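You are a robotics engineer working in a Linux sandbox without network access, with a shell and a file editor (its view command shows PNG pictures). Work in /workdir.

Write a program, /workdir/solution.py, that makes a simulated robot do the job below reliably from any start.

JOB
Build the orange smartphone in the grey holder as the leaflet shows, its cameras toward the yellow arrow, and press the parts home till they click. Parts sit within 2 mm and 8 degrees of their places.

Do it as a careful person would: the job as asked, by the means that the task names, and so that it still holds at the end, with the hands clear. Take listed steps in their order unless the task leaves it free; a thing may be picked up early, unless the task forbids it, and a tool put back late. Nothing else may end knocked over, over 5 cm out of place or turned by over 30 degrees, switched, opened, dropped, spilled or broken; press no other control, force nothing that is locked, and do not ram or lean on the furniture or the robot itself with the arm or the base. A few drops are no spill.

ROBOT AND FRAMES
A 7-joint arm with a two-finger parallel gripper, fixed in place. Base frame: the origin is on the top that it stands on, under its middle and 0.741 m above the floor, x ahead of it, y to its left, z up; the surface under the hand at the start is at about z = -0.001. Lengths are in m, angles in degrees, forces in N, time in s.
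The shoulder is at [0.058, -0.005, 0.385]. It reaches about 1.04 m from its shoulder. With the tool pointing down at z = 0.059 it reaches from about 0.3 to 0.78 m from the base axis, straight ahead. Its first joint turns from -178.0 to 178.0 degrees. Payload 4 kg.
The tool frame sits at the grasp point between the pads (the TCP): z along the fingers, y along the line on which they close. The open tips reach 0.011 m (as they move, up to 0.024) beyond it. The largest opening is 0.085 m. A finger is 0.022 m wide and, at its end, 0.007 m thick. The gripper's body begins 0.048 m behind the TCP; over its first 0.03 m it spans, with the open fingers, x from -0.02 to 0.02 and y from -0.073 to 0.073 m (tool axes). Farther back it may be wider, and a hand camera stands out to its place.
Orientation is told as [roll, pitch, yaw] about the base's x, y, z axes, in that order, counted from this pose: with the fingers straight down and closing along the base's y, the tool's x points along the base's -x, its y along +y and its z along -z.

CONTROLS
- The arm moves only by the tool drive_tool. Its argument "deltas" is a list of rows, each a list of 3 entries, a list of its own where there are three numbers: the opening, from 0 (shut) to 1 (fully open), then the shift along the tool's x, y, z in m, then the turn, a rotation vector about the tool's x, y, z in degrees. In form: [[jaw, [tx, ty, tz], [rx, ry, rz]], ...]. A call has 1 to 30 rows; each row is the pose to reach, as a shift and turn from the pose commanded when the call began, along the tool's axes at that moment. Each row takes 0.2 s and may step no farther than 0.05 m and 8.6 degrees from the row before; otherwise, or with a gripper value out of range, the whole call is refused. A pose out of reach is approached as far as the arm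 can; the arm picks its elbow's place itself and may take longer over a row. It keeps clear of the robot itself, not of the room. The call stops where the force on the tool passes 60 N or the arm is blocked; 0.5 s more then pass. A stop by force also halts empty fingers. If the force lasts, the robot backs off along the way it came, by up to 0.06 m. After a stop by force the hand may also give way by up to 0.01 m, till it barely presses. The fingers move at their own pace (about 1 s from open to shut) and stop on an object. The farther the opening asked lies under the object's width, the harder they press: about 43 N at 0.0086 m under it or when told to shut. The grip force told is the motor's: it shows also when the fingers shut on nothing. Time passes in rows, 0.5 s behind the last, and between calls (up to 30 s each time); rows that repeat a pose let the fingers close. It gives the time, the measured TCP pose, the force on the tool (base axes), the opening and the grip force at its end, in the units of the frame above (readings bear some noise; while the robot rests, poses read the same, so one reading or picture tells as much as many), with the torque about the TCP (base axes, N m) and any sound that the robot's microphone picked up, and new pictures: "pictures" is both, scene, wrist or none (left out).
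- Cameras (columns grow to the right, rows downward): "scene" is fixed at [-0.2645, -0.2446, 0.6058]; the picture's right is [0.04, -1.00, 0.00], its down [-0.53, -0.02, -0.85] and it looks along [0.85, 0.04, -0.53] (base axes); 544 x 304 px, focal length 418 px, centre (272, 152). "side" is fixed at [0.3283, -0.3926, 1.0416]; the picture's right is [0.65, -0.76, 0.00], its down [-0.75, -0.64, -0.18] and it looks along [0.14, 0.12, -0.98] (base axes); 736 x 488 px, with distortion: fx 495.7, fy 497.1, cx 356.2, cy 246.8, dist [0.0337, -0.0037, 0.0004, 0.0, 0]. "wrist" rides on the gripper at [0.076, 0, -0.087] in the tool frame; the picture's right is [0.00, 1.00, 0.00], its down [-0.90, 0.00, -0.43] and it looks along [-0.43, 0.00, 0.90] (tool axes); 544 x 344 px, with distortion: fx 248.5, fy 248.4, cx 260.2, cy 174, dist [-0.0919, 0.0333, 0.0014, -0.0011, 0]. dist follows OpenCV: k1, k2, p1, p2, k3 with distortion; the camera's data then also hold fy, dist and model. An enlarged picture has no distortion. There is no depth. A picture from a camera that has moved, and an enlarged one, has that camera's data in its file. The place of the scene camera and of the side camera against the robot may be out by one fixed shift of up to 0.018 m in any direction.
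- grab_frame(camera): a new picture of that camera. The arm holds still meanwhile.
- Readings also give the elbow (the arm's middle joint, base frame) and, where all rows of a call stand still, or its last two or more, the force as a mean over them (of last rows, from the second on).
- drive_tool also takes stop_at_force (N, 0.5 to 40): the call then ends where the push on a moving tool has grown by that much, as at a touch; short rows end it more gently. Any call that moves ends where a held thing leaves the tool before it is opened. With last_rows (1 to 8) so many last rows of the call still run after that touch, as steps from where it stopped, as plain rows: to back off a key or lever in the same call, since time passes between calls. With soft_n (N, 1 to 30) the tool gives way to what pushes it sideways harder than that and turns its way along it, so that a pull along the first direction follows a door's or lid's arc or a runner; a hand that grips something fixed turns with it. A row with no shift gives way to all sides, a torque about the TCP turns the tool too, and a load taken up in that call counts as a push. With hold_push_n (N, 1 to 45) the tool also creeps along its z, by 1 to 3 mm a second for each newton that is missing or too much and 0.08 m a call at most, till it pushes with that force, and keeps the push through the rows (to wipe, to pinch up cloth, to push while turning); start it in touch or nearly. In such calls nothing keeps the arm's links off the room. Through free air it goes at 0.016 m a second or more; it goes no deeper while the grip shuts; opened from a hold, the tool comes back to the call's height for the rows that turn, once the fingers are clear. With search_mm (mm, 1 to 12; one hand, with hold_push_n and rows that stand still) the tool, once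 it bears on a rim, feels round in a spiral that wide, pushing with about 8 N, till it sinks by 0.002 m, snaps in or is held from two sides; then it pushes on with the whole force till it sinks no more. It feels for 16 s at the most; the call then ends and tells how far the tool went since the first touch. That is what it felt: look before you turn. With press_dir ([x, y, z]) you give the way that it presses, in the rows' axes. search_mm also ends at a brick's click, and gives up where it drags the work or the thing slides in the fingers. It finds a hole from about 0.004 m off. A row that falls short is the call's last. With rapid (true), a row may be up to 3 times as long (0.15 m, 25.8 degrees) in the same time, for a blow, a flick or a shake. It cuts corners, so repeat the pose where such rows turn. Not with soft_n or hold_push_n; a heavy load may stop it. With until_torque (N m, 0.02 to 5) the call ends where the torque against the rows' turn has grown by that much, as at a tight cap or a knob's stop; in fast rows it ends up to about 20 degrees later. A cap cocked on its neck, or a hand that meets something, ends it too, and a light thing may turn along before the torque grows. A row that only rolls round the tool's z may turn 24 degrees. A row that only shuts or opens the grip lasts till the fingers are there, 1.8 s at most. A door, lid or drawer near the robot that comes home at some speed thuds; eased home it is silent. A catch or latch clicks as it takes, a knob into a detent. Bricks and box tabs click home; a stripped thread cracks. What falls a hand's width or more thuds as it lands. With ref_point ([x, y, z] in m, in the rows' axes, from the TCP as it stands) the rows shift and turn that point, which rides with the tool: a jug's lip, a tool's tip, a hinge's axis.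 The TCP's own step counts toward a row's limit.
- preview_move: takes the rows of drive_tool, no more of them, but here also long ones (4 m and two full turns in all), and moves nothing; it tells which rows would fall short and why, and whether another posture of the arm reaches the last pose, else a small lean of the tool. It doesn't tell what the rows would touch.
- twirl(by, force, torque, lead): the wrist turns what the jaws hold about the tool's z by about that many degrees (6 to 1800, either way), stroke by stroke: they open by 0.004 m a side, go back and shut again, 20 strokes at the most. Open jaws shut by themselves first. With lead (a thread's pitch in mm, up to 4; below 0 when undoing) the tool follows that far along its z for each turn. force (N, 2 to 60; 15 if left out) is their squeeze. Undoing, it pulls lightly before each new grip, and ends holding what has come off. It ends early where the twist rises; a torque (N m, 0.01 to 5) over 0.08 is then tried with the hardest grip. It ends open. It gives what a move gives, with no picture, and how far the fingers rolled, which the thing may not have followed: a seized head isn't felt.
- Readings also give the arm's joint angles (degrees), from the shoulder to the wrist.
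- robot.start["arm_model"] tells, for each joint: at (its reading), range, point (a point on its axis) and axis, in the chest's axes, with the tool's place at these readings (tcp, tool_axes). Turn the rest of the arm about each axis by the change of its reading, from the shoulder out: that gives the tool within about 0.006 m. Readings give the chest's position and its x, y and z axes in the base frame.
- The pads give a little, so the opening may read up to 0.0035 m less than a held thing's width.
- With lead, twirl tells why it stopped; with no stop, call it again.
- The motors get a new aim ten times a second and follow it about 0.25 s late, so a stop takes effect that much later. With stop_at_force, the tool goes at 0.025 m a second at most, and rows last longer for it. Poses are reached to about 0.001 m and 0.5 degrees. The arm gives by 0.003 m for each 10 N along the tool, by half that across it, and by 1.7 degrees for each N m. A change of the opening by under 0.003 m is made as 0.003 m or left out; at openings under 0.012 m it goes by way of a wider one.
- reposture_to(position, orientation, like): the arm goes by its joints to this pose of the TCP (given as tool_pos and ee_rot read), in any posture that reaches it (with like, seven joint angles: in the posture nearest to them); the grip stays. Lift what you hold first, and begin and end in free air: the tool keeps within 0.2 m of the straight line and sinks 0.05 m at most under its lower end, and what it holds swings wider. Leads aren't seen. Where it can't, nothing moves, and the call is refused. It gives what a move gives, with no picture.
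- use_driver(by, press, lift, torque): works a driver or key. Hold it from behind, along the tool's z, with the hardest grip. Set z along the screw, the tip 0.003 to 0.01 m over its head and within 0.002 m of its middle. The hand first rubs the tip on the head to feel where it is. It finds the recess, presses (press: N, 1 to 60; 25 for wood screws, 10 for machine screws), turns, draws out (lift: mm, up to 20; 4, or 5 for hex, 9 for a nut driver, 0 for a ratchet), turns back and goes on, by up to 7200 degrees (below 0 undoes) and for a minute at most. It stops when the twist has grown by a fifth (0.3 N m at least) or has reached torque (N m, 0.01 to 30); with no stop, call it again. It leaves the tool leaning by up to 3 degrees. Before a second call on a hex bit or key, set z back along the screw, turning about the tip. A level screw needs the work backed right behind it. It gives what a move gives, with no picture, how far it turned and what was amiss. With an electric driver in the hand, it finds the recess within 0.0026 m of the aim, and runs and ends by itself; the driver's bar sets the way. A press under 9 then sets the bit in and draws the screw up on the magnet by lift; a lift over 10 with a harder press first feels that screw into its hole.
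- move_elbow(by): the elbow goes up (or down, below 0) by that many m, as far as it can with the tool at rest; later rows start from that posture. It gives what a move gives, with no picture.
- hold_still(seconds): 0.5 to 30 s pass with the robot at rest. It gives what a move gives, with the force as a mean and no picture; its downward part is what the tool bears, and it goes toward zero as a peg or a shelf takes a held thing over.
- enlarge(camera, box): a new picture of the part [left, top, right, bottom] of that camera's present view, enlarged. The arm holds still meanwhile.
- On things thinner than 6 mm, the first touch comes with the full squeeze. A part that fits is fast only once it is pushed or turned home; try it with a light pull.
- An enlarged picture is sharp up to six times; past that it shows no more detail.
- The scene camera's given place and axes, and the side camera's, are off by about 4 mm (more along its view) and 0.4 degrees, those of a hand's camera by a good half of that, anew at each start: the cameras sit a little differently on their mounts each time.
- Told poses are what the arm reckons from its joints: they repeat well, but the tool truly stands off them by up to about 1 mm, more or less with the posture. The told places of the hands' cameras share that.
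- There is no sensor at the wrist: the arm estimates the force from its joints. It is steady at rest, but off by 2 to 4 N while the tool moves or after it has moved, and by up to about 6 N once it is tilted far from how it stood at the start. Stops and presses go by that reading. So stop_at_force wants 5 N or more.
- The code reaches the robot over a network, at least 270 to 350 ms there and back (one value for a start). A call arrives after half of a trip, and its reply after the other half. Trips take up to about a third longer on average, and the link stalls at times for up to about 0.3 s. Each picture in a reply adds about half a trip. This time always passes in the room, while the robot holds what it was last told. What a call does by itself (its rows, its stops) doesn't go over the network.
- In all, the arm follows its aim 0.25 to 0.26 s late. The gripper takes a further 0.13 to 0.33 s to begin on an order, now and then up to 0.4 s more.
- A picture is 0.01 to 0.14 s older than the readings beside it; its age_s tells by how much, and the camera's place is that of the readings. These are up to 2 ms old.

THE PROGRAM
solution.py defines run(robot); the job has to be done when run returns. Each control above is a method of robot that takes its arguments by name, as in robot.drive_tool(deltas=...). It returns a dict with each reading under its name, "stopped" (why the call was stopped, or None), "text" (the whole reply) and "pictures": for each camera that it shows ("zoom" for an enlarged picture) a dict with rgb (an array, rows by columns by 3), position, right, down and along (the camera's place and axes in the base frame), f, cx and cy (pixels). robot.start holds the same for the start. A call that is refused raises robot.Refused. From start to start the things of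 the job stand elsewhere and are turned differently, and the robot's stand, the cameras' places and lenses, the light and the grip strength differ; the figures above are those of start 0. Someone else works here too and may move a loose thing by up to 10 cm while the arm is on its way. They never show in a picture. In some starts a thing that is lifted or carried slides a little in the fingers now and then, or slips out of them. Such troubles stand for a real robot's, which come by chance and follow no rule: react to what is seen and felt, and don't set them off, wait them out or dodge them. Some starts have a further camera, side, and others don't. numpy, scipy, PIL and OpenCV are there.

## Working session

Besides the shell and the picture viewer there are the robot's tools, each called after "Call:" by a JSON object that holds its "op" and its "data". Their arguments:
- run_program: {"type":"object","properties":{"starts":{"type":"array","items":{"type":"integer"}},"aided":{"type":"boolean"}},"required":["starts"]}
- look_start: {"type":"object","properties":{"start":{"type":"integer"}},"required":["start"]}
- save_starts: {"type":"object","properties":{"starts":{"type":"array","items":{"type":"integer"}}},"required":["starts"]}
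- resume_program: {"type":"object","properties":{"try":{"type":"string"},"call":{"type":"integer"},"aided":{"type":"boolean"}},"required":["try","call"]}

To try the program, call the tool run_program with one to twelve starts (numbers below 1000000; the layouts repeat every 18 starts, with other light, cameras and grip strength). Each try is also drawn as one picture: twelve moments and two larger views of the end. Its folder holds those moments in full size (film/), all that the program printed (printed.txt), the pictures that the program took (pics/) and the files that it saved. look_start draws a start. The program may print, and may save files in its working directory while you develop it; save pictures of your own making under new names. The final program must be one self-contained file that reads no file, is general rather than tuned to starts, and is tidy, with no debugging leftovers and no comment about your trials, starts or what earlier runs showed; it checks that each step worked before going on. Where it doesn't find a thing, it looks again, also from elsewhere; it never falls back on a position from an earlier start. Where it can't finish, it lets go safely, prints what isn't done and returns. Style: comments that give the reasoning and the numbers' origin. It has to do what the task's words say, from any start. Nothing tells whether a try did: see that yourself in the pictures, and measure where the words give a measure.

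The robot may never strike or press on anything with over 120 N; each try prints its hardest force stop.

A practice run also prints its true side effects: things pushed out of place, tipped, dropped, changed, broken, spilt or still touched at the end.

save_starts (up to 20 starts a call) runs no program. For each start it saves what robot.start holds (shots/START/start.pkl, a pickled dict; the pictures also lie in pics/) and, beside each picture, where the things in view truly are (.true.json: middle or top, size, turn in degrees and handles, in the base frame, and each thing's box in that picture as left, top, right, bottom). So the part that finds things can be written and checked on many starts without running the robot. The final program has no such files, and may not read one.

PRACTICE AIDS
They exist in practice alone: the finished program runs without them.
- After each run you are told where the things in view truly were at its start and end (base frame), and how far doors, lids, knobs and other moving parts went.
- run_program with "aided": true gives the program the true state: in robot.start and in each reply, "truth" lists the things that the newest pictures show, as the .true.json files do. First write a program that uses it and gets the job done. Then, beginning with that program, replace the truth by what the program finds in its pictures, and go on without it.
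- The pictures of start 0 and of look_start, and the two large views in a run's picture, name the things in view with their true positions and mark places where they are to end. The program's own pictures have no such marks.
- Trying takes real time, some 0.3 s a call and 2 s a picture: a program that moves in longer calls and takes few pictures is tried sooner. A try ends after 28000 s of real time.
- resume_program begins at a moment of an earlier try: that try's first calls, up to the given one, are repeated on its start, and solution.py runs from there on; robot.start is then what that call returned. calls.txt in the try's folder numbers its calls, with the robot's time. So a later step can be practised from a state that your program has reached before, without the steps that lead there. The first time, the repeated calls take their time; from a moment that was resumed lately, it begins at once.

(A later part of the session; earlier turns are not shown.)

```bash
cd /workdir; sed -n 420,670p src/6_job.py
```

```text
            bench.lose(NARROW_BRACKET, corner)
            self.lay_aside()
        bench.search(NARROW_BRACKET)

    def locate(self, base, view):
        """Measures the thing that a part goes onto. What is built on it helps, though each part may sit a little off."""
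        if base is HOLDER:  # which is screwed down
            return
        base = FRAME if base is MAIN_BOARD else base  # too little of the board shows beside a shield
        on_it = [step for step in STEPS if step.part in self.at and step.base in (base, MAIN_BOARD) and step.part is not base]
        things = [base] + [step.part for step in on_it if step in self.built and base is FRAME]
        views = [view.behind([step.part.box(self.at[step.part], 0.6) for step in on_it if step.part is not thing])
                 for thing in things]
        seats = [inv(self.at[base]) @ self.at[thing] for thing in things]

        def measure(guess):
            def sights(x):
                moves = [level(dx, dy, 0, yaw) for dx, dy, yaw in x.reshape(-1, 3)]
                return [(view, thing, guess @ moves[0] @ seat @ move)
                        for view, thing, seat, move in zip(views, things, seats, [np.eye(4)] + moves[1:])]

            x, shares = adjust(sights, [1, 1, 1] + [0.12, 0.12, 0.6] * (len(things) - 1), reaches([view], guess, 1.2))
            return sum(np.square(shares)), sights(x)[0][2]

        # The frame has 1.5 mm of play in the holder, and a fit may stick on the wrong one of two near edges.
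        score, T = max((measure(self.at[base] @ level(*shift)) for shift in ((0, 0), (1, 1), (1, -1), (-1, 1), (-1, -1))),
                       key=lambda result: result[0] * 0.8 ** apart(result[1], self.at[base]))
        if score < 0.1:
            raise Trouble(f"the {base.name} is not where it was")
        self.at[base] = T
        for step in self.built:
            if step.part not in (base, FRAME):
                self.at[step.part] = self.seat(step)

    def place(self, step):
        arm, hold, part = self.arm, self.hold, step.part

        def aim():
            there = raised(self.seat(step), step.hover)
            fingers = carry(there @ inv(hold.T) @ inv(hold.grip.T), hold.grip.points)
            return raised(there, max(self.bench.overlap(fingers, part) + 0.35, 0))

        hidden = part is COVER  # it hides the frame, which is therefore measured from beside it
        self.travel(arm.within_reach(raised(aim(), 7) @ inv(hold.T) @ level(0, 75 * hidden, -20 * hidden)))
        if hidden:
            view = arm.look(carry(self.at[step.base], step.base.corners(3)))
            self.locate(step.base, view.behind([part.box(arm.T @ hold.T, 1)]))
            arm.move(raised(aim(), 7) @ inv(hold.T))
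        for k in range(10):
            view = arm.look(carry(aim(), part.corners(24)))
            self.check_hold(view)
            if not hidden:
                self.locate(step.base, view.behind([part.box(arm.T @ hold.T, 1)]))
            # The seats leave 0.3 mm all round, and the bevels a little more.
            miss = abs(carry(inv(aim()) @ arm.T @ hold.T, part.corners()) - part.corners()).max(0)
            if arm.bears() or k and miss[:2].max() < 0.22 + 0.02 * k and miss[2] < 0.6 + 0.1 * k:
                break
            goal, corners = aim() @ inv(hold.T), carry(hold.T, part.corners())
            arm.jog(goal, corners, (0.13, 0.13, 0.35), lift=4.5)
            arm.settle(goal, corners, (0.3, 0.3, 0.35), lift=4.5)
        if step.hover > step.release + 2:
            arm.touch(step.hover - step.release)
        self.let_go()

    def look_down_on(self, thing, T):
        """A picture from almost straight above; the larger the thing, the farther up and aside the fingers go."""
        arm, size = self.arm, thing.size.max()
        arm.jaw = 0
        over = level(*T[:2, 3], self.bench.table + CARRY + 0.55 * max(size - 25, 0), yaw_of(arm.T)) @ DOWN
        if tilt_of(arm.T) > 15 or abs(arm.twist(over)) > 165 or apart(arm.T, over) > 150:
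            over = arm.upright(*over[:3, 3], np.clip(arm.twist(arm.T), -120, 120))
        self.travel(arm.within_reach(over @ level(-45)))
        return arm.look(carry(T, thing.corners(max(20 - size / 8, 5))))

    def inspect(self, step):
        """Measures a part near its seat; returns how far its middle, and its worst corner, are from their places."""
        part, seat = step.part, self.seat(step)
        self.at[part] = seat
        for again in (False, True):
            view = self.bench.examine(part) if again else self.look_down_on(part, seat)
            sightings = spot(view, part, raised(seat, max(step.proud, 0.5)), 10, 25, FLAT)
            if sightings and sightings[0].score > (SURE if again else LIKELY):
                break
        else:
            self.bench.fallen.add(part)
            raise Trouble(f"the {part.name} does not lie flat at its seat")
        self.bench.note(part, part, flattened(sightings[0].T))
        if part is not COVER:
            self.locate(step.base, view)
        miss = inv(self.seat(step)) @ self.at[part]
        return norm(miss[:2, 3]), abs(carry(miss, part.corners()) - part.corners())[:, :2].max()

    def put_finger_on(self, part, T, turns=90, aside=7.0):
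        """Touches a part that lies at about T, at most `aside` from its middle; returns how much higher it truly lies."""
        arm, top = self.arm, FLOOR if part is FRAME else part.height
        grips = [Grip(0, level(yaw=yaw), shift, 0, top) for yaw in range(0, 360, turns)
                 for shift in np.linspace(-aside, aside, 2 * int(aside / 3) + 1)]
        grip = min(grips, key=lambda g: (
            100 * (not self.reaches(T @ g.T)) + 5 * max(self.bench.overlap(carry(T, g.points), part) + 1.9, 0)
            + abs(g.shift) / 20 + abs(arm.twist(T @ g.T) - arm.twist(arm.T)) / 200))
        return self.feel(raised(T @ grip.T @ DOWN, -fingertip(0)), 3) - T[2, 3] - top

    def nudge(self, step, wiggle):
        """Drags a part to its seat under a fingertip, which bears on it with about 4 N more than a touch."""
        arm, T = self.arm, self.at[step.part]
        self.put_finger_on(step.part, T)
        seat, start = self.seat(step), raised(arm.T, -1.5)
        end = raised(seat, T[2, 3] - seat[2, 3]) @ inv(T) @ start
        circle = [level(0.9 * np.cos(t), 0.9 * np.sin(t)) @ end for t in np.repeat(np.linspace(0, 2 * np.pi, 7), 2)]
        arm.drive([start, start] + line(start, end, 0.7, 2)[:22] + [end], rest=1)
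        if wiggle:
            arm.drive(circle + [end])
        arm.rise(12)

    def press(self, step, clicks):
        """Presses a part with the shut fingers; returns whether it is home. `clicks` were heard before its own."""
        arm, part, seat = self.arm, step.part, self.seat(step)
        proud = self.put_finger_on(part, raised(seat, 1.4)) + 1.4
        start, sent, clicked = arm.T, np.zeros(3), False
        if part is FRAME and abs(proud) < 1:
            self.at[FRAME][2, 3] = seat[2, 3] + proud
        # A catch needs up to 45 N, and clicks half way in, so one more step follows. A loose part is only made sure of.
        with contextlib.suppress(Trouble):  # the robot's force limit may end the press early
            while not clicked and arm.force[2] < (52 if step.proud else 12) and sent[2] > -38:
                clicked = arm.clicks > clicks
                # The joints give so that the tips drift sideways as they press; each step takes that back.
                move = np.append(start[:2, 3] - arm.T[:2, 3] + arm.force[:2] / 8, -3 if arm.force[2] < 40 else -2)
                arm.drive([pose(move) @ arm.T], rest=1)
                sent += move
        relieved = pose(-sent) @ arm.T
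        arm.drive(line(arm.T, relieved, 8) + [raised(relieved, 8)])
        return arm.clicks > clicks or proud < 0.6

    def seat_part(self, step):
        """Gets a part that lies at its seat home."""
        arm, clicks, play, misses = self.arm, self.arm.clicks, 1.0 * (step.part is FRAME), []
        while True:
            middle, corner = self.inspect(step)
            if (arm.clicks > clicks or middle < 0.8 + play and corner < 1.0 + play) and self.press(step, clicks):
                break
            if len(misses) > 3 or len(misses) > 1 and middle > max(1.5, 0.8 * misses[-2]):
                self.bench.fallen.add(step.part)
                raise Trouble(f"the {step.part.name} does not go home as it lies")
            self.nudge(step, wiggle=bool(misses) or middle < 0.8)
            misses.append(middle)
        self.built.append(step)
        if arm.clicks > clicks:
            self.clicked.append(step)
            self.at[step.part] = self.seat(step)

    def audit(self):
        """Parts without a catch may have been jolted out of their pockets; any that look so are seated again."""
        def score(step, view):
            seat = self.seat(step)
            return max([s.score for s in spot(view, step.part, seat, 3, 6, FLAT) if apart(s.T, seat) < 1.2], default=0)

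        view = self.look_down_on(FRAME, self.at[FRAME])
        self.locate(FRAME, view)
        loose = [step for step in STEPS[:0:-1]
                 if step in self.built and step not in self.clicked and not self.bench.covered(step.part)]
        # A part that leans on its pocket's wall may look right from above, so before the cover goes on all are felt.
        if any(step not in self.built for step in STEPS if COVER not in (step.part, step.base)):
            # In the wide picture an empty pocket may pass for a steel part.
            loose = [step for step in loose if score(step, view) < 0.85
                     and score(step, self.arm.look(carry(self.seat(step), step.part.corners(16)))) < LIKELY]
        for step in loose:
            self.built.remove(step)
            self.seat_part(step)

    def lies_at_seat(self, step):
        miss = inv(self.seat(step)) @ self.at[step.part]
        return norm(miss[:2, 3]) < 9 and abs(yaw_of(miss)) < 25 and step.part not in self.bench.fallen

    def fit_part(self, step):
        for other in STEPS[1:] if step.part is FRAME else ():
            if other.part in self.at and (abs(carry(inv(self.seat(step)), self.at[other.part][:3, 3])) < (35, 70, 5)).all():
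                self.pick(other)
                self.lay_aside()
        if step.part not in self.at:
            self.bench.search(step.part)
        if not self.lies_at_seat(step):
            self.pick(step)
            if not self.hold.direct:
                self.lay_aside()
                return
            self.place(step)
        self.seat_part(step)
        if step.base in (FRAME, MAIN_BOARD) and step.part is not COVER:
            self.audit()

    def recover(self):
        """Gets the hand empty and clear after a step that went wrong."""
        arm, hold = self.arm, self.hold
        if hold and hold.part in self.at:
            self.hold = None
            arm.grip(hold.grip.width + 2 * PLAY)
        elif hold and not arm.holds():
            self.hold = None
            self.bench.lose(hold.part, arm.T @ hold.T)
        arm.move(arm.within_reach(self.above(arm.T)))
        if self.hold:
            self.lay_aside()

    def attempt(self, action, *arguments):
        """Returns whether an action went through; if not, the hand is left clear for the next one."""
        try:
            if self.hold:
                self.recover()
            action(*arguments)
            return True
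        except Trouble as trouble:
            print(trouble)
        with contextlib.suppress(Trouble):
            self.recover()
        return False

    def build(self):
        if not any(self.attempt(self.prepare) for _ in range(3)):
            raise Trouble("the work could not be made out")
        for _ in range(3):
            if NARROW_BRACKET not in self.at:
                self.attempt(self.unhook)
        tries = dict.fromkeys(STEPS, 0)
        while len(self.built) < len(STEPS):
            step = next(step for step in STEPS if step not in self.built)
            tries[step] += 1
            if tries[step] > 30:  # each go at turning a part over may take three
                raise Trouble(f"the {step.part.name} does not go in")
            self.attempt(self.fit_part, step)

    def withdraw(self):
        """Sets down whatever is still in the hand, and takes the hand away."""
        arm = self.arm
        if self.hold:
            arm.touch(arm.T[2, 3] - self.bench.table)
            self.let_go()
        arm.move(arm.within_reach(raised(arm.T, max(200 - arm.T[2, 3], 0))))


def run(robot):
    job = Job(robot)
    for stage in (job.build, job.withdraw):
        try:
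            stage()
        except Trouble as trouble:
            print(f"Stopping: {trouble}.")
    missing = [step.part.name for step in STEPS if step not in job.built]
    print(f"Not fitted: {', '.join(missing)}." if missing else "The phone is built.")
```

```bash
cd /workdir; cat src/5_bench.py
```

```text
# ----------------------------------------------------------------- the bench

MAT, STAND = 3.8, 7.0  # a mat's thickness, and the height of the stands that carry the parts on it
SURVEY = 310.0  # the TCP's height for looking round, above the leaflets
CARRY = 72.0  # the TCP's height above the table on the way, clear of the finished phone
LIKELY, SURE = 0.45, 0.7  # the least score of a thing that is partly hidden, and the most that another thing gets
TILE = 130.0  # so much of the table shows the smallest part well enough in one picture
CELL, REACH = 1.5, 800  # the size of a cell in the map of the table, and how many there are to each side
FLAT = (2, 2, 0.01, 0.1, 0.1, 5)  # how far off the pose of a level thing at a known height may be
HELD = (2, 2, 0.01, 0.5, 0.5, 2)  # the same for a part between the pads
AFAR = (4, 4, 1.5, 0.1, 0.1, 5)  # the same for a level thing seen from high up, whose size tells little of its height
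LEVEL = (4, 4, 4, 0.1, 0.1, 5)  # the same for a level thing seen from close by
FREE = (6, 6, 6, 8, 8, 5)  # the same for a thing that lies anyhow
# Points on the outside of the hand and its camera, and of the wrist behind them, in the tool's axes.
HULL = np.array([(93, 0, -93), (80, 25, -85), (80, -25, -85), (-51, 0, -78), (45, 0, -150), (-45, 0, -150)]
                + [(0, side * y, z) for side in (1, -1) for y, z in ((45, -20), (70, -55), (45, -150))])
WRIST = np.array([(0, y, z) for y in (-55, 55) for z in (-230, -310, -390)])
# What a wide view shows at a pixel: bare table; one of the kit's mats; either; either, or anything that they surround.
BARE, MATS, FLOORING, LOW = range(4)


def floor_masks(view):
    """The table has little red in its colour, and the mats have still less."""
    tint, table = hue(cv2.blur(view.rgb, (3, 3)))[0], hue(TABLE)[0]
    table = np.median(np.vstack([tint[norm(tint - table, axis=2) < 0.11], table]), axis=0)
    bare = (norm(tint - table, axis=2) < 0.11).astype(np.uint8)
    plain = cv2.morphologyEx(bare | (tint[..., 0] < table[0]), cv2.MORPH_OPEN, np.ones((5, 5)))
    # A loose part may have a mat's colour, but it covers less than 900 pixels.
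    _, patches, stats, _ = cv2.connectedComponentsWithStats(cv2.morphologyEx(plain & ~bare, cv2.MORPH_OPEN, np.ones((5, 5))))
    mats = ((patches > 0) & (stats[patches, cv2.CC_STAT_AREA] > 900)).astype(np.uint8)
    mats, flooring = (cv2.morphologyEx(mask, cv2.MORPH_CLOSE, np.ones((19, 19))) for mask in (mats, plain))
    return cv2.medianBlur(bare, 3), binary_fill_holes(mats & ~bare), flooring, binary_fill_holes(plain)


class Bench:
    """Finds things, and keeps track of where they are and where there is room."""

    def __init__(self, robot, arm):
        self.robot, self.arm = robot, arm
        self.at = {}  # the latest pose of each thing whose place is known
        self.last = {}  # where each lost part was last
        self.fallen = set()  # the parts that may not be face up
        self.shapes = {}  # the shape that each part shows
        self.stands = {}  # boxes round the stands that parts were taken from
        self.mirages = []  # (part, pose) where a closer look did not find it
        self.overviews = []  # (wide view, its masks)
        self.table = 0.0
        self.mats = np.zeros((2 * REACH + 1,) * 2)  # a map of the table; positive where the latest views show a mat

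    def shape(self, part):
        return self.shapes.get(part, part)

    def note(self, part, shape, T):
        """The kit is laid out the way round that it goes in, so of like turns the one nearest to the holder's is taken."""
        if shape.folds:
            askew = yaw_of(T) - yaw_of(self.at[HOLDER])
            turn = wrap(askew, 360 / shape.folds) - askew
        elif tilt_of(T) > 10:  # a round part that leans is to be taken across its level diameter
            turn = np.degrees(np.arctan2(T[2, 1], T[2, 0]))
        else:  # and a level one square to the stands near it, or the fingers might take its own stand along
            nearest = min((box[0] for box in self.fixtures()), key=lambda P: apart(P, T))
            turn = (yaw_of(nearest) - yaw_of(T)) * (shape is part)
        self.at[part], self.shapes[part] = T @ level(yaw=turn), shape

    def lose(self, part, T):
        self.at.pop(part, None)
        self.last[part] = T

    def find_holder(self):
        """The fixed cameras suggest where the holder is and the hand's camera confirms it."""
        def suggestions():
            for camera in sorted(set(self.robot.start["pictures"]) - {"wrist"}):
                view = View(self.robot.grab_frame(camera=camera)["pictures"][camera])
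                yield from (s.T for s in spot(view, HOLDER, level(450, 0, self.table), 850)[:2] if s.score > 0.3)
            for bearing, distance in itertools.product((0, -40, 40, -80, 80), (400, 650)):
                yield level(yaw=bearing) @ level(distance, 0, self.table)

        for guess in suggestions():
            view = self.oversee(guess[:3, 3])
            for sighting in spot(view, HOLDER, guess, 250, spread=(5, 5, 10, 0.1, 0.1, 5)):
                # Nothing but the arrow tells its two ends apart.
                ways = [flattened(sighting.T) @ level(yaw=yaw) for yaw in (0, 180)]
                arrows = [likeness(view, ARROW, T @ level(y=HOLDER.faces[-1].y)) for T in ways]
                if sighting.score > 0.5 and max(arrows) > min(arrows) + 0.15:
                    self.at[HOLDER], self.table = ways[np.argmax(arrows)], sighting.T[2, 3]
                    return
        raise Trouble("the holder is not in sight")

    def oversee(self, point):
        """Takes a wide view from high above a point, or from as near to that as the arm gets."""
        arm = self.arm
        out = point[:2] - arm.shoulder[:2]
        place = arm.shoulder[:2] + out * np.clip(norm(out), 300, 670) / norm(out)
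        arm.jaw = 0
        arm.travel(arm.upright(*place, SURVEY, np.copysign(90, arm.joints[6])), SURVEY)
        view = arm.look()
        self.chart(view)
        return view

    def chart(self, view):
        masks = floor_masks(view)
        self.overviews.append((view, masks))
        (column, row), n = (view.T[:2, 3] / CELL).astype(int), 220
        points = lattice(level(column * CELL, row * CELL), n, CELL, self.table + MAT / 2)
        votes = cv2.remap(2.0 * masks[MATS] - 1, view.pixels(points).astype(np.float32), None, cv2.INTER_LINEAR)
        window = self.mats[REACH + row - n:REACH + row + n + 1, REACH + column - n:REACH + column + n + 1]
        window += 0.6 * view.shows(points) * (votes - window)

    def tiles(self, near, half):
        """Enlarged pictures of the table round the holder, outward from `near`, each with the pose of its middle."""
        tiles = carry(self.at[HOLDER], [(x * TILE, y * TILE, 0) for x in range(-3, 4) for y in (-2, -1, 0, 1)])
        tiles = [near] + [t for t in tiles if norm(t[:2] - near[:2]) > 30]
        while tiles:
            # The hand stays where it is for as long as that gives a good view of some tile.
            offsets = abs(carry(inv(self.arm.T), tiles))
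            handy = (offsets[:, 0] < 55) & (offsets[:, 1] < 210) & (self.arm.T[2, 3] > SURVEY - 10)
            k = np.argmin(norm(tiles - near, axis=1) - 1000 * handy)
            tile = tiles.pop(k)
            if not handy[k]:
                try:
                    self.oversee(tile)
                except Trouble as trouble:
                    print(f"{trouble}; looking elsewhere")
                    continue
            middle = level(*tile[:2], self.table + 6, yaw_of(self.arm.T))
            yield self.arm.look(carry(middle, [(x, y, 0) for x in (-half, half) for y in (-half, half)])), middle

    def survey(self, parts):
        """Looks over the table until each of the parts has been seen clearly."""
        best = dict.fromkeys(sorted(parts, key=lambda part: -part.size.prod()), LIKELY)
        half = TILE / 2 + 20 + 0.7 * min(part.size.max() for part in parts)
        for view, middle in self.tiles(self.at[HOLDER][:3, 3], half):
            for sighting in (s for part in best if best[part] < SURE for s in spot(view, part, middle, half + 15, spread=AFAR)):
                part, z = sighting.shape, np.clip(sighting.T[2, 3], self.table, self.table + MAT + STAND)
                T = view.slide(flattened(sighting.T), z)
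                # Screws, pockets and chips look like small parts, and these like each other.
                unsure = [p for p in parts if best[p] < SURE or p.size.max() < 30]
                if not self.may_lie_at(T, LOW) or part.size.max() < 30 and not self.vacant(T[:3, 3], 0, *unsure):
                    continue
                rivals = [p for p in parts if p is part or p in self.at and apart(self.at[p], T) < 6]
                score, bar = sighting.seen_in(view), max(best[p] for p in rivals)
                if score < max(bar - 0.1, 0.3) or bar > 0.85:
                    continue
                close = self.arm.look(carry(T, part.corners(16)))
                score = max([s.seen_in(close) for s in spot(close, part, T, 5, 8, AFAR)], default=0)
                if score > bar:
                    for rival in rivals:
                        best[rival] = LIKELY
                        self.at.pop(rival, None)
                    best[part] = score
                    self.note(part, part, T)
            if min(best.values()) >= SURE:
                return

    def may_lie_at(self, T, layer):
        """Rules out the pictures on the leaflets, and with FLOORING also other people's things."""
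        return self.seen_against(T[None, :3, 3], layer).max() > 0 or apart(T, self.at[HOLDER]) < 100

    def credit(self, part, shape, T):
        """How far a sighting is to be believed, going by where it is."""
        def alike(face):
            return norm(hue(face.colour)[0] - hue(shape.faces[0].colour)[0]) < 0.4

        # The top of another thing may look like the part; any patch of like colour may look like its plain back.
        patches = [(P @ level(face.x, face.y), face.w * face.h) for thing, P in self.at.items()
                   if thing is not part and apart(T, P) < 100 and (thing in (HOLDER, FRAME) or not self.covered(thing))
                   for face in (thing.faces[:1] if shape is part and thing is not HOLDER else thing.faces) if alike(face)]
        if shape is not part:
            patches += [(P @ level(*np.add(low, high) / 2), np.subtract(high, low)[:2].prod()) for P, low, high in self.fixtures()]
        twin = any(apart(T, P) < 5 and 0.35 < area / shape.size.prod() < 2 for P, area in patches)
        twin |= shape is not part and not self.vacant(T[:3, 3], 0, part, FRAME, *(
            thing for thing in self.at if thing.faces[0].colour != shape.faces[0].colour))
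        misled = sum(p is part and apart(T, P) < 5 for p, P in self.mirages)
        return self.may_lie_at(T, LOW if shape is part else FLOORING) * 0.55 ** twin * 0.85 ** misled

    def search(self, part):
        """Finds a lost part, however it lies. What might be it is enlarged and read, outward from where it was."""
        near, half = self.last.get(part, self.at[HOLDER]), TILE / 2 + 12 + 0.7 * part.size.max()
        best, read = Sighting(0.4, None, None), []
        self.fallen.add(part)
        for k, (view, middle) in enumerate(self.tiles(near[:3, 3], half)):
            on_holder = apart(middle, self.at[HOLDER]) < half + 60
            hints = [s.T for z in (0, BED)[:1 + on_holder] for shape in [part] + part.overturned
                     for s in spot(view, shape, raised(middle, z), half + 15, spread=AFAR)
                     if s.score > (0.25 if shape is part else 0.45) and self.credit(part, shape, self.land(view, s.T)) > 0.6]
            hints += [T for T in blobs(view, part, middle, half) if apart(T, self.at[HOLDER]) > 30
                      and self.credit(part, part.overturned[0], self.land(view, T)) > 0.6 and self.vacant(T[:3, 3], 2, HOLDER)]
            for T in [flattened(near)] * (k == 0) + [self.land(view, T) for T in hints]:
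                if best.score < 0.65 and not any(apart(T, P) < 6 for P in read):
                    read.append(T)
                    close = self.arm.look(carry(T, part.corners(16)))
                    for sighting in self.readings(part, close, T, 6 + part.size.max() / 8):
                        P = self.land(close, flattened(sighting.T))
                        score = sighting.score * self.credit(part, sighting.shape, P) * (1 - apart(P, near) / 2000)
                        if score > best.score:
                            best = Sighting(score, P, sighting.shape)
            if best.score > (0.65 if k < 4 else 0.55):
                break
        if best.T is None:
            raise Trouble(f"the {part.name} is not in sight")
        self.note(part, part, best.T)  # how it lies is left to a closer look
        if best.shape is part and best.score > SURE:
            self.fallen.discard(part)

    def land(self, view, T):
        """Moves a pose along the line of sight onto whatever is known to be there."""
        ray = np.array([view.slide(T, self.table + z) for z in np.arange(36.5, -1, -1)])
        return ray[np.argmax(self.depths(ray[:, :3, 3], None) > 0)]

    def readings(self, part, view, T, radius):
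        """How a part may lie within `radius` of T, going by one picture; the likeliest way comes first."""
        low = flattened(self.land(view, T))
        heights = {3 * round(z / 3) for z in (T[2, 3], low[2, 3], self.table + MAT + STAND)}
        flat = [view.slide(flattened(T), z) for z in heights]
        leaning = [raised(low, 4) @ level(yaw=yaw) @ pose(turn=(0, tilt, 0)) for yaw in range(0, 360, 45)
                   for tilt in (20, 40, 58) if np.sin(np.radians(tilt)) * part.size.min() < BED]
        found = []
        # A plain shape also fits the outline of the part face up, so it has to fit much better.
        ways = [([part], flat + [T] * int(tilt_of(T) > 3), FREE, 1), ([part], leaning, FREE, 0.9),
                (part.overturned[:1], flat, FREE, 0.8), (part.overturned[1:], flat, LEVEL, 0.78)]
        for shapes, guesses, spread, weight in ways if part in self.fallen else ways[:2]:
            if not any(s.score > SURE and s.shape is part for s in found):
                found += [Sighting(s.score * weight, s.T, shape) for shape in shapes for guess in guesses
                          for s in spot(view, shape, guess, radius, spread=spread)[:1]
                          if shape is not part or part not in self.fallen or shows_face(view, part, s.T)]
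        return sorted((s for s in found if s.score > LIKELY), key=lambda s: -s.score)

    def examine(self, part):
        """Measures a loose part from close by, however it lies and whatever it lies on; returns the view."""
        arm, T = self.arm, self.at[part]

        def look_from_above(aside):
            here = arm.T
            ahead = 45 - np.clip(carry(inv(here), T[:3, 3])[0], 0, 45)
            arm.move(arm.within_reach(pose(flattened(here)[:3, :2] @ (ahead, aside)) @ here))
            second = arm.look(carry(T, part.corners(16)))
            arm.move(here)
            return second

        self.lose(part, T)
        view = arm.look(carry(T, part.corners(16)))
        found = self.readings(part, view, T, 16)
        if not found:  # a lamp may be mirrored in it
            view = look_from_above(50)
            found = self.readings(part, view, T, 16)
        if not found:
            self.mirages.append((part, T))
            raise Trouble(f"the {part.name} is not where it was")
        T, shape = found[0].T, found[0].shape
        if shape is part and tilt_of(T) > 10 and part.size.max() < 30:
            # In one picture a small thing's tilt looks like its mirror image; a second picture tells them apart.
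            views = [view, look_from_above(-35)]
            T = max((fit(part, views, s.T, FREE, 2) for s in found[:8] if s.shape is part), key=lambda f: f[1])[0]
        if shape is not part:  # a bare outline tells little of the distance
            T = flattened(fit(shape, [view], self.land(view, flattened(T)), FLAT, 2)[0])
        # The tilt of a small thing is uncertain: it counts only if it lifts a corner noticeably.
        elif np.ptp(carry(T, shape.corners())[::2, 2]) < 1.5 or tilt_of(T) < 1.5:
            T = flattened(fit(shape, [view], flattened(T), LEVEL)[0])
            T = view.slide(T, max(T[2, 3], self.table))
            self.fallen.discard(part)
        if shape in part.overturned[1:]:
            T, shape = on_side(view, part, shape, T), part
        self.note(part, shape, T)
        return view

    def fixtures(self):
        return [(self.at[HOLDER], low, high) for low, high in HOLDER_BOXES] + list(self.stands.values())

    def covered(self, part):
        return self.overlap(carry(self.at[part], [(0, 0, part.height)]), part) > 0

    def hidden(self, part, T):
        """The share of a part's corners that other things hide from the camera of a hand at T."""
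        top = carry(self.at[part], self.shape(part).corners(-1)[1::2])
        rays = top + np.linspace(0.02, 0.16, 8)[:, None, None] * ((T @ self.arm.mount)[:3, 3] - top)
        return (self.depths(rays.reshape(-1, 3), part).reshape(-1, 4).max(0) > 0).mean()

    def on_mat(self, points):
        column, row = np.clip(points[:, :2] / CELL + REACH + 0.5, 0, 2 * REACH).astype(int).T
        return self.mats[row, column] > 0

    def depths(self, points, but):
        """How far each point would have to rise to be clear of the table, the mats and all things but one."""
        depths = self.table + MAT * self.on_mat(points) - points[:, 2]
        boxes = self.fixtures() + [self.shape(thing).box(T, 0.3) for thing, T in self.at.items() if thing not in (HOLDER, but)]
        span = norm(np.ptp(points, axis=0)) + 110
        for T, low, high in boxes:
            if norm(T[:2, 3] - points[0, :2]) < span:
                q = carry(inv(T), points)
                over = ((q[:, :2] > low[:2]) & (q[:, :2] < high[:2])).all(1) & (tilt_of(T) < 50 or q[:, 2] > low[2])
                sunk = T is self.at.get(FRAME) and np.max([face.depth(q[over]) for face in FRAME.faces[2:]], 0) > 1
                depths[over] = np.maximum(depths[over], high[2] - (RIM - FLOOR) * sunk - q[over, 2])
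        return depths

    def overlap(self, points, but):
        return self.depths(points, but).max()

    def vacant(self, points, margin, *but):
        """Whether points, seen from above, are `margin` clear of all known things but some."""
        return np.all([(abs(carry(inv(flattened(T)), points)[..., :2]) > self.shape(thing).size / 2 + margin).any(-1)
                       for thing, T in self.at.items() if thing not in but], 0)

    def seen_against(self, points, layer):
        """For each wide view, 1 where it shows a point against that layer, -1 against anything else, 0 if not at all."""
        votes = []
        for view, masks in self.overviews:
            column, row = np.moveaxis(np.clip(view.pixels(points), 0, view.shape - 1).round().astype(int), -1, 0)
            votes.append(view.shows(points) * (2 * masks[layer][row, column].astype(int) - 1))
        return np.array(votes)

    def bare(self, points, but=None):
        return (self.seen_against(points, BARE).sum(0) > 0) & ~self.on_mat(points) & self.vacant(points, 3, but)

    def doubts(self, T):
        """How many points of the hand would be where the camera has not seen through to the table."""
        return (self.seen_against(carry(T, HULL), LOW).max(0) < 1).sum()

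    def roomy(self, T, but):
        """Whether a hand that leans far has only low things under it, and only flooring where it comes close."""
        points = carry(T, np.vstack([HULL, WRIST]))
        below, heights = points * (1, 1, 0) + (0, 0, self.table), points[:, 2] - self.table
        return (((self.seen_against(below, LOW).max(0) > 0) | (heights > 280))
                & ((self.seen_against(below, FLOORING).max(0) > 0) | (heights > 50))
                & (self.bare(below, but) | (heights > MAT + STAND + 10))).all()
```

```bash
cd /workdir; cat src/4_arm.py; cat src/1_geometry.py
```

```text
# ------------------------------------------------------------------- the arm

OPEN, PAD = 85.0, 11.0  # the widest opening, and half a finger's width
GIVE = 2.3  # N for each mm that the hand is sent on past a touch


def fingertip(opening):
    """How far the tips reach beyond the TCP; they swing on links 57.5 mm long, and give when pressed together."""
    return np.sqrt(57.5 ** 2 - (opening / 2 - 5.5) ** 2) - 33.4 - 0.3 * (opening < 1)


def line(A, B, step=40.0, turn=8.0):
    """Poses from A (left out) to B, one for each row."""
    shift, turning = B[:3, 3] - A[:3, 3], turn_of(inv(A) @ B)
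    n = int(max(norm(shift) / step, norm(turning) / turn)) + 1
    return [pose(shift * k / n) @ A @ pose(turn=turning * k / n) for k in range(1, n + 1)]


def raised(T, by):
    return level(z=by) @ T


class Arm:
    """Moves the tool and takes pictures with the wrist camera."""

    def __init__(self, robot):
        self.robot, self.jaw, self.clicks = robot, OPEN, 0
        start = robot.start
        self.read(start)
        self.lens = start["pictures"]["wrist"]
        self.mount, self.gains = inv(self.T) @ told_pose(self.lens), white_balance(self.lens["rgb"])
        joints = (np.array(start["arm_model"]["point"]) @ start["chest axes"] + start["chest position"]) * 1000
        self.shoulder = np.append(joints[0, :2], joints[1, 2])
        self.links = norm(np.diff([joints[1], joints[3], joints[5], self.T[:3, 3]], axis=0), axis=1)
        upper, fore, _ = self.links
        # The wrist's distance from the shoulder with the elbow almost folded, and almost straight.
        bends = np.radians([start["arm_model"]["range"][3][1] - 1, 16])
        self.spans = np.sqrt(upper ** 2 + fore ** 2 + 2 * upper * fore * np.cos(bends))

    def read(self, reply):
        self.T = pose(np.array(reply["tool_pos"]) * 1000)
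        self.T[:3, :3] = Rotation.from_euler("xyz", reply["ee_rot"], degrees=True).as_matrix() @ DOWN[:3, :3]
        self.opening, self.squeeze, self.stopped = reply["opening"] * 1000, reply["gripper_force"], reply["stopped"]
        self.joints, self.force = np.array(reply["joint angles"]), np.array(reply["contact_force"])
        heard = str(reply.get("heard"))
        self.clicks += heard.count("snap") + heard.count("click") - heard.count("pop")  # a catch pops as it lets go

    def command(self, control, may_stop=False, **arguments):
        try:
            self.read(getattr(self.robot, control)(**arguments))
        except self.robot.Refused as refusal:
            raise Trouble(f"the robot refused: {refusal}") from refusal
        if self.stopped and not may_stop:
            raise Trouble(f"the arm {self.stopped}")

    def holds(self):
        return self.opening > 0.6 and self.squeeze > 8

    def bears(self):
        return self.force[2] > 9  # the estimate may be off by 6 N

    def wrist(self, T):
        return carry(T, (0, 0, -self.links[2])) - self.shoulder

    def heading(self, T):
        """The yaw at which the last joint is in the middle of its range (the camera faces outward)."""
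        x, y, _ = self.wrist(T)
        return np.degrees(np.arctan2(y, x)) + 180

    def twist(self, T):
        return wrap(yaw_of(T) - self.heading(T))

    def leeway(self, T):
        """How far a pose is within reach."""
        span = norm(self.wrist(T))
        return min(span - self.spans[0], self.spans[1] - span)

    def bend(self, T):
        """How far the wrist is bent in a pose, with the elbow up."""
        (upper, fore, _), wrist = self.links, self.wrist(T)
        span = norm(wrist)
        slope = np.arcsin(wrist[2] / span) - np.arccos(min((span ** 2 + fore ** 2 - upper ** 2) / (2 * span * fore), 1))
        return np.degrees(np.arccos(np.append(wrist[:2] / norm(wrist[:2]) * np.cos(slope), np.sin(slope)) @ T[:3, 2]))

    def within_reach(self, T):
        wrist = self.wrist(T)
        radius = np.clip(norm(wrist[:2]), *np.sqrt(np.maximum(self.spans ** 2 - wrist[2] ** 2, 0)))
        return level(*wrist[:2] * (radius / norm(wrist[:2]) - 1)) @ T

    def upright(self, x, y, z, twist=0.0):
        return level(x, y, z, self.heading(level(x, y) @ DOWN) + twist) @ DOWN

    def drive(self, poses, rest=3, **options):
        """Rows count from the measured pose, so that a call that fell short does not mislead the next.

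        The arm lags behind its aim, so the last pose is held for `rest` more rows before it is read.
        """
        steps = [inv(self.T) @ T for T in poses + poses[-1:] * rest]
        rows = [[self.jaw / OPEN, (S[:3, 3] / 1000).tolist(), turn_of(S).tolist()] for S in steps]
        self.command("drive_tool", bool(options), deltas=rows, **options)

    def is_at(self, T, slack):
        miss = inv(self.T) @ T
        return norm(miss[:3, 3]) < slack and norm(turn_of(miss)) < slack / 2

    def follow(self, poses):
        """Drives along a path through free air; returns whether the arm kept to it."""
        for k in range(0, len(poses), 25):
            path = [self.T] + line(self.T, poses[k], 48, 8.5) + poses[k + 1:k + 25]
            self.drive(path[1:])
            if norm(self.force) > 13:  # twice what the estimate may be off by
                back = path[np.argmin([norm((T - self.T)[:3, 3]) for T in path[1:]])::-1][:4]
                self.drive(line(self.T, back[0]) + back[1:])
                raise Trouble("the hand met something")
            if not self.is_at(path[-1], 12):
                return False
        return True

    def move(self, T, step=40.0):
        for _ in range(3):
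            self.follow(line(self.T, T, step))
            if self.is_at(T, 2.5):
                return
        raise Trouble("the arm does not get to its aim")

    def rise(self, by):
        self.drive(line(self.T, raised(self.T, by), 10))

    def grip(self, opening):
        self.jaw = float(np.clip(opening, 0, OPEN))
        self.drive([self.T], rest=0)

    def travel(self, goal, height):
        """Goes up, across at `height` and down to the goal, turning the way that the last joint allows."""
        A, B = (self.within_reach(raised(T, max(height - T[2, 3], 0))) for T in (self.T, goal))
        wound = self.joints[4] + self.joints[6]
        twist = wound + wrap(self.twist(A) - wound)
        turning = self.heading(B) - self.heading(A) + self.twist(B) - twist
        leans = [turn_of(level(yaw=-yaw_of(T)) @ T @ DOWN) for T in (A, B)]
        change = leans[1] - leans[0]
        way = np.linspace(0, 1, int(max(apart(A, B) / 30, (abs(turning) + min(norm(change), 15)) / 8)) + 2)
        shares = [(t, t) for t in way]
        if norm(change) > 15:  # a leaning hand sweeps wide, so the way is made at the least lean
            least = np.clip(-leans[0] @ change / (change @ change), 0, 1)
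            lean = np.linspace(0, 1, int(norm(change) / 6) + 2)
            shares = [(0, s) for s in lean[lean < least]] + [(t, least) for t in way] + [(1, s) for s in lean[lean > least]]
        across = [self.within_reach(level(*A[:3, 3] * (1 - t) + B[:3, 3] * t, yaw_of(A) + turning * t)
                                    @ pose(turn=leans[0] * (1 - s) + leans[1] * s) @ DOWN) for t, s in shares]
        path = [T for ends in zip([self.T, A] + across, [A] + across) for T in line(*ends, turn=8.4)]
        # The elbow and the wrist drift round over many moves; they are put back while the hand is empty.
        if not self.follow(path) or not self.holds() and (abs(self.joints[2]) > 40 or abs(self.joints[4]) > 100):
            self.reposture(self.within_reach(raised(B, 50)))
        if not self.is_at(goal, 2.5):
            self.move(goal)

    def reposture(self, T):
        if self.T[2, 3] < T[2, 3] - 5:
            self.follow(line(self.T, self.within_reach(raised(self.T, T[2, 3] - self.T[2, 3]))))
        angles = Rotation.from_matrix((T @ DOWN)[:3, :3]).as_euler("xyz", degrees=True)
        with contextlib.suppress(self.robot.Refused):  # the posture that the arm has may still do
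            self.read(self.robot.reposture_to(position=(T[:3, 3] / 1000).tolist(), orientation=angles.tolist(),
                                              like=[self.heading(T) - 180, 45, 0, 95, 0, 40, self.twist(T)]))

    def jog(self, goal, points, slack, lift=0.0):
        """One try at bringing points that ride with the tool within `slack` (x, y, z) of their goal.

        The arm ignores steps under a millimetre, and after a larger one it lands some 0.25 mm long
        or short. So it rises by `lift`, steps to and fro along each axis that is still off,
        and comes back. Returns whether it had to.
        """
        here = carry(self.T, points)
        misses = carry(goal, points) - here
        move, middle = misses.mean(0), here.mean(0)
        off = abs(move) > slack
        askew = (abs(misses - move) > np.maximum(slack, 0.2)).any()
        if not (askew or off.any()):
            return False
        move *= off * np.where(abs(move) > 0.9, 1, 0.7)  # small misses are partly chance
        there = pose(middle + move, askew * 0.8 * turn_of(goal @ inv(self.T))) @ pose(-middle) @ self.T
        if askew or off[:2].any():
            over = raised(there, lift)
            aside = pose(1.6 * off) @ over @ level(yaw=1.2 * askew)
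            path = [over] * bool(lift) + line(raised(self.T, lift), aside) + [aside, over, over]
        else:
            path = [raised(there, 1.6)] * 2
        self.drive(path + [there])
        return True

    def settle(self, goal, points, slack, lift=0.0):
        """Jogs until the goal is met, the hand bears on something, or what it holds gives way."""
        opening = self.opening
        for k in range(12):
            if self.bears() or self.opening < opening - 2 or not self.jog(goal, points, np.multiply(slack, 1 + k / 10), lift):
                return

    def touch(self, depth, force=6.0):
        """Sinks slowly until something bears; returns whether it did."""
        self.drive(line(self.T, raised(self.T, -depth), max(1.0, depth / 29)), rest=0, stop_at_force=force)
        return bool(self.stopped)

    def fingers(self):
        """Boxes round the pads, their backs and their links."""
        half, tip, boxes = self.opening / 2, fingertip(self.opening), []
        for T in (self.T, self.T @ level(yaw=180)):
            boxes += [(T, np.array([-12, half - 0.2, tip - 40]), np.array([12, half + 8, tip + 0.5])),
                      (T, np.array([-9, half + 6, tip - 40]), np.array([9, half + 17, tip - 4])),
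                      (T, np.array([-20, max(half - 6, min(half, 9)), -80]), np.array([20, half + 50, tip - 38]))]
        return boxes

    def look(self, points=None):
        """A picture of the given points, as large as it gets, or of the whole view."""
        camera, size = self.T @ self.mount, np.array(self.lens["rgb"].shape[1::-1])
        low, high = np.zeros(2), size
        if points is not None:
            q = carry(inv(camera), points)
            pixels = (self.lens["cx"], self.lens["cy"]) + self.lens["f"] * q[:, :2] / np.maximum(q[:, 2:], 1)
            low, high = np.clip([pixels.min(0), pixels.max(0)], 0, size)
        extent = size * max(((high - low) / size).max(), 1 / 6)
        corner = np.clip((low + high - extent) / 2, 0, size - extent)
        reply = self.robot.enlarge(camera="wrist", box=[int(v) for v in (*corner, *(corner + extent))])
        return View(reply["pictures"]["zoom"], camera, self.fingers(), self.gains)

"""Builds the orange smartphone in its holder, in the leaflet's order.

Lengths are in mm and angles in degrees; poses are 4 x 4 matrices in the base frame.
"""
import contextlib
import copy
import functools
import itertools
from dataclasses import dataclass

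import cv2
import numpy as np
from scipy.ndimage import binary_fill_holes
from scipy.spatial.transform import Rotation


class Trouble(Exception):
    """A step did not work out."""


# ------------------------------------------------------------------ geometry

DOWN = np.diag([-1.0, 1.0, -1.0, 1.0])  # the tool's axes at roll = pitch = yaw = 0
inv = np.linalg.inv
norm = np.linalg.norm


def pose(place=(0, 0, 0), turn=(0, 0, 0)):
    T = np.eye(4)
    T[:3, :3] = cv2.Rodrigues(np.radians(np.asarray(turn, float)))[0]
    T[:3, 3] = place
    return T


def level(x=0.0, y=0.0, z=0.0, yaw=0.0):
    return pose((x, y, z), (0, 0, yaw))


def carry(T, points):
    return np.asarray(points) @ T[:3, :3].T + T[:3, 3]


def turn_of(T):
    return Rotation.from_matrix(T[:3, :3]).as_rotvec(degrees=True)


def yaw_of(T):
    return np.degrees(np.arctan2(-T[0, 1], T[1, 1]))


def tilt_of(T):
    return np.degrees(np.arccos(min(1.0, abs(T[2, 2]))))


def flattened(T):
    return level(*T[:3, 3], yaw_of(T))


def wrap(angle, period=360.0):
    return (angle + period / 2) % period - period / 2


def apart(A, B):
    """Distance between two poses as seen from above."""
    return norm(A[:2, 3] - B[:2, 3])
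```

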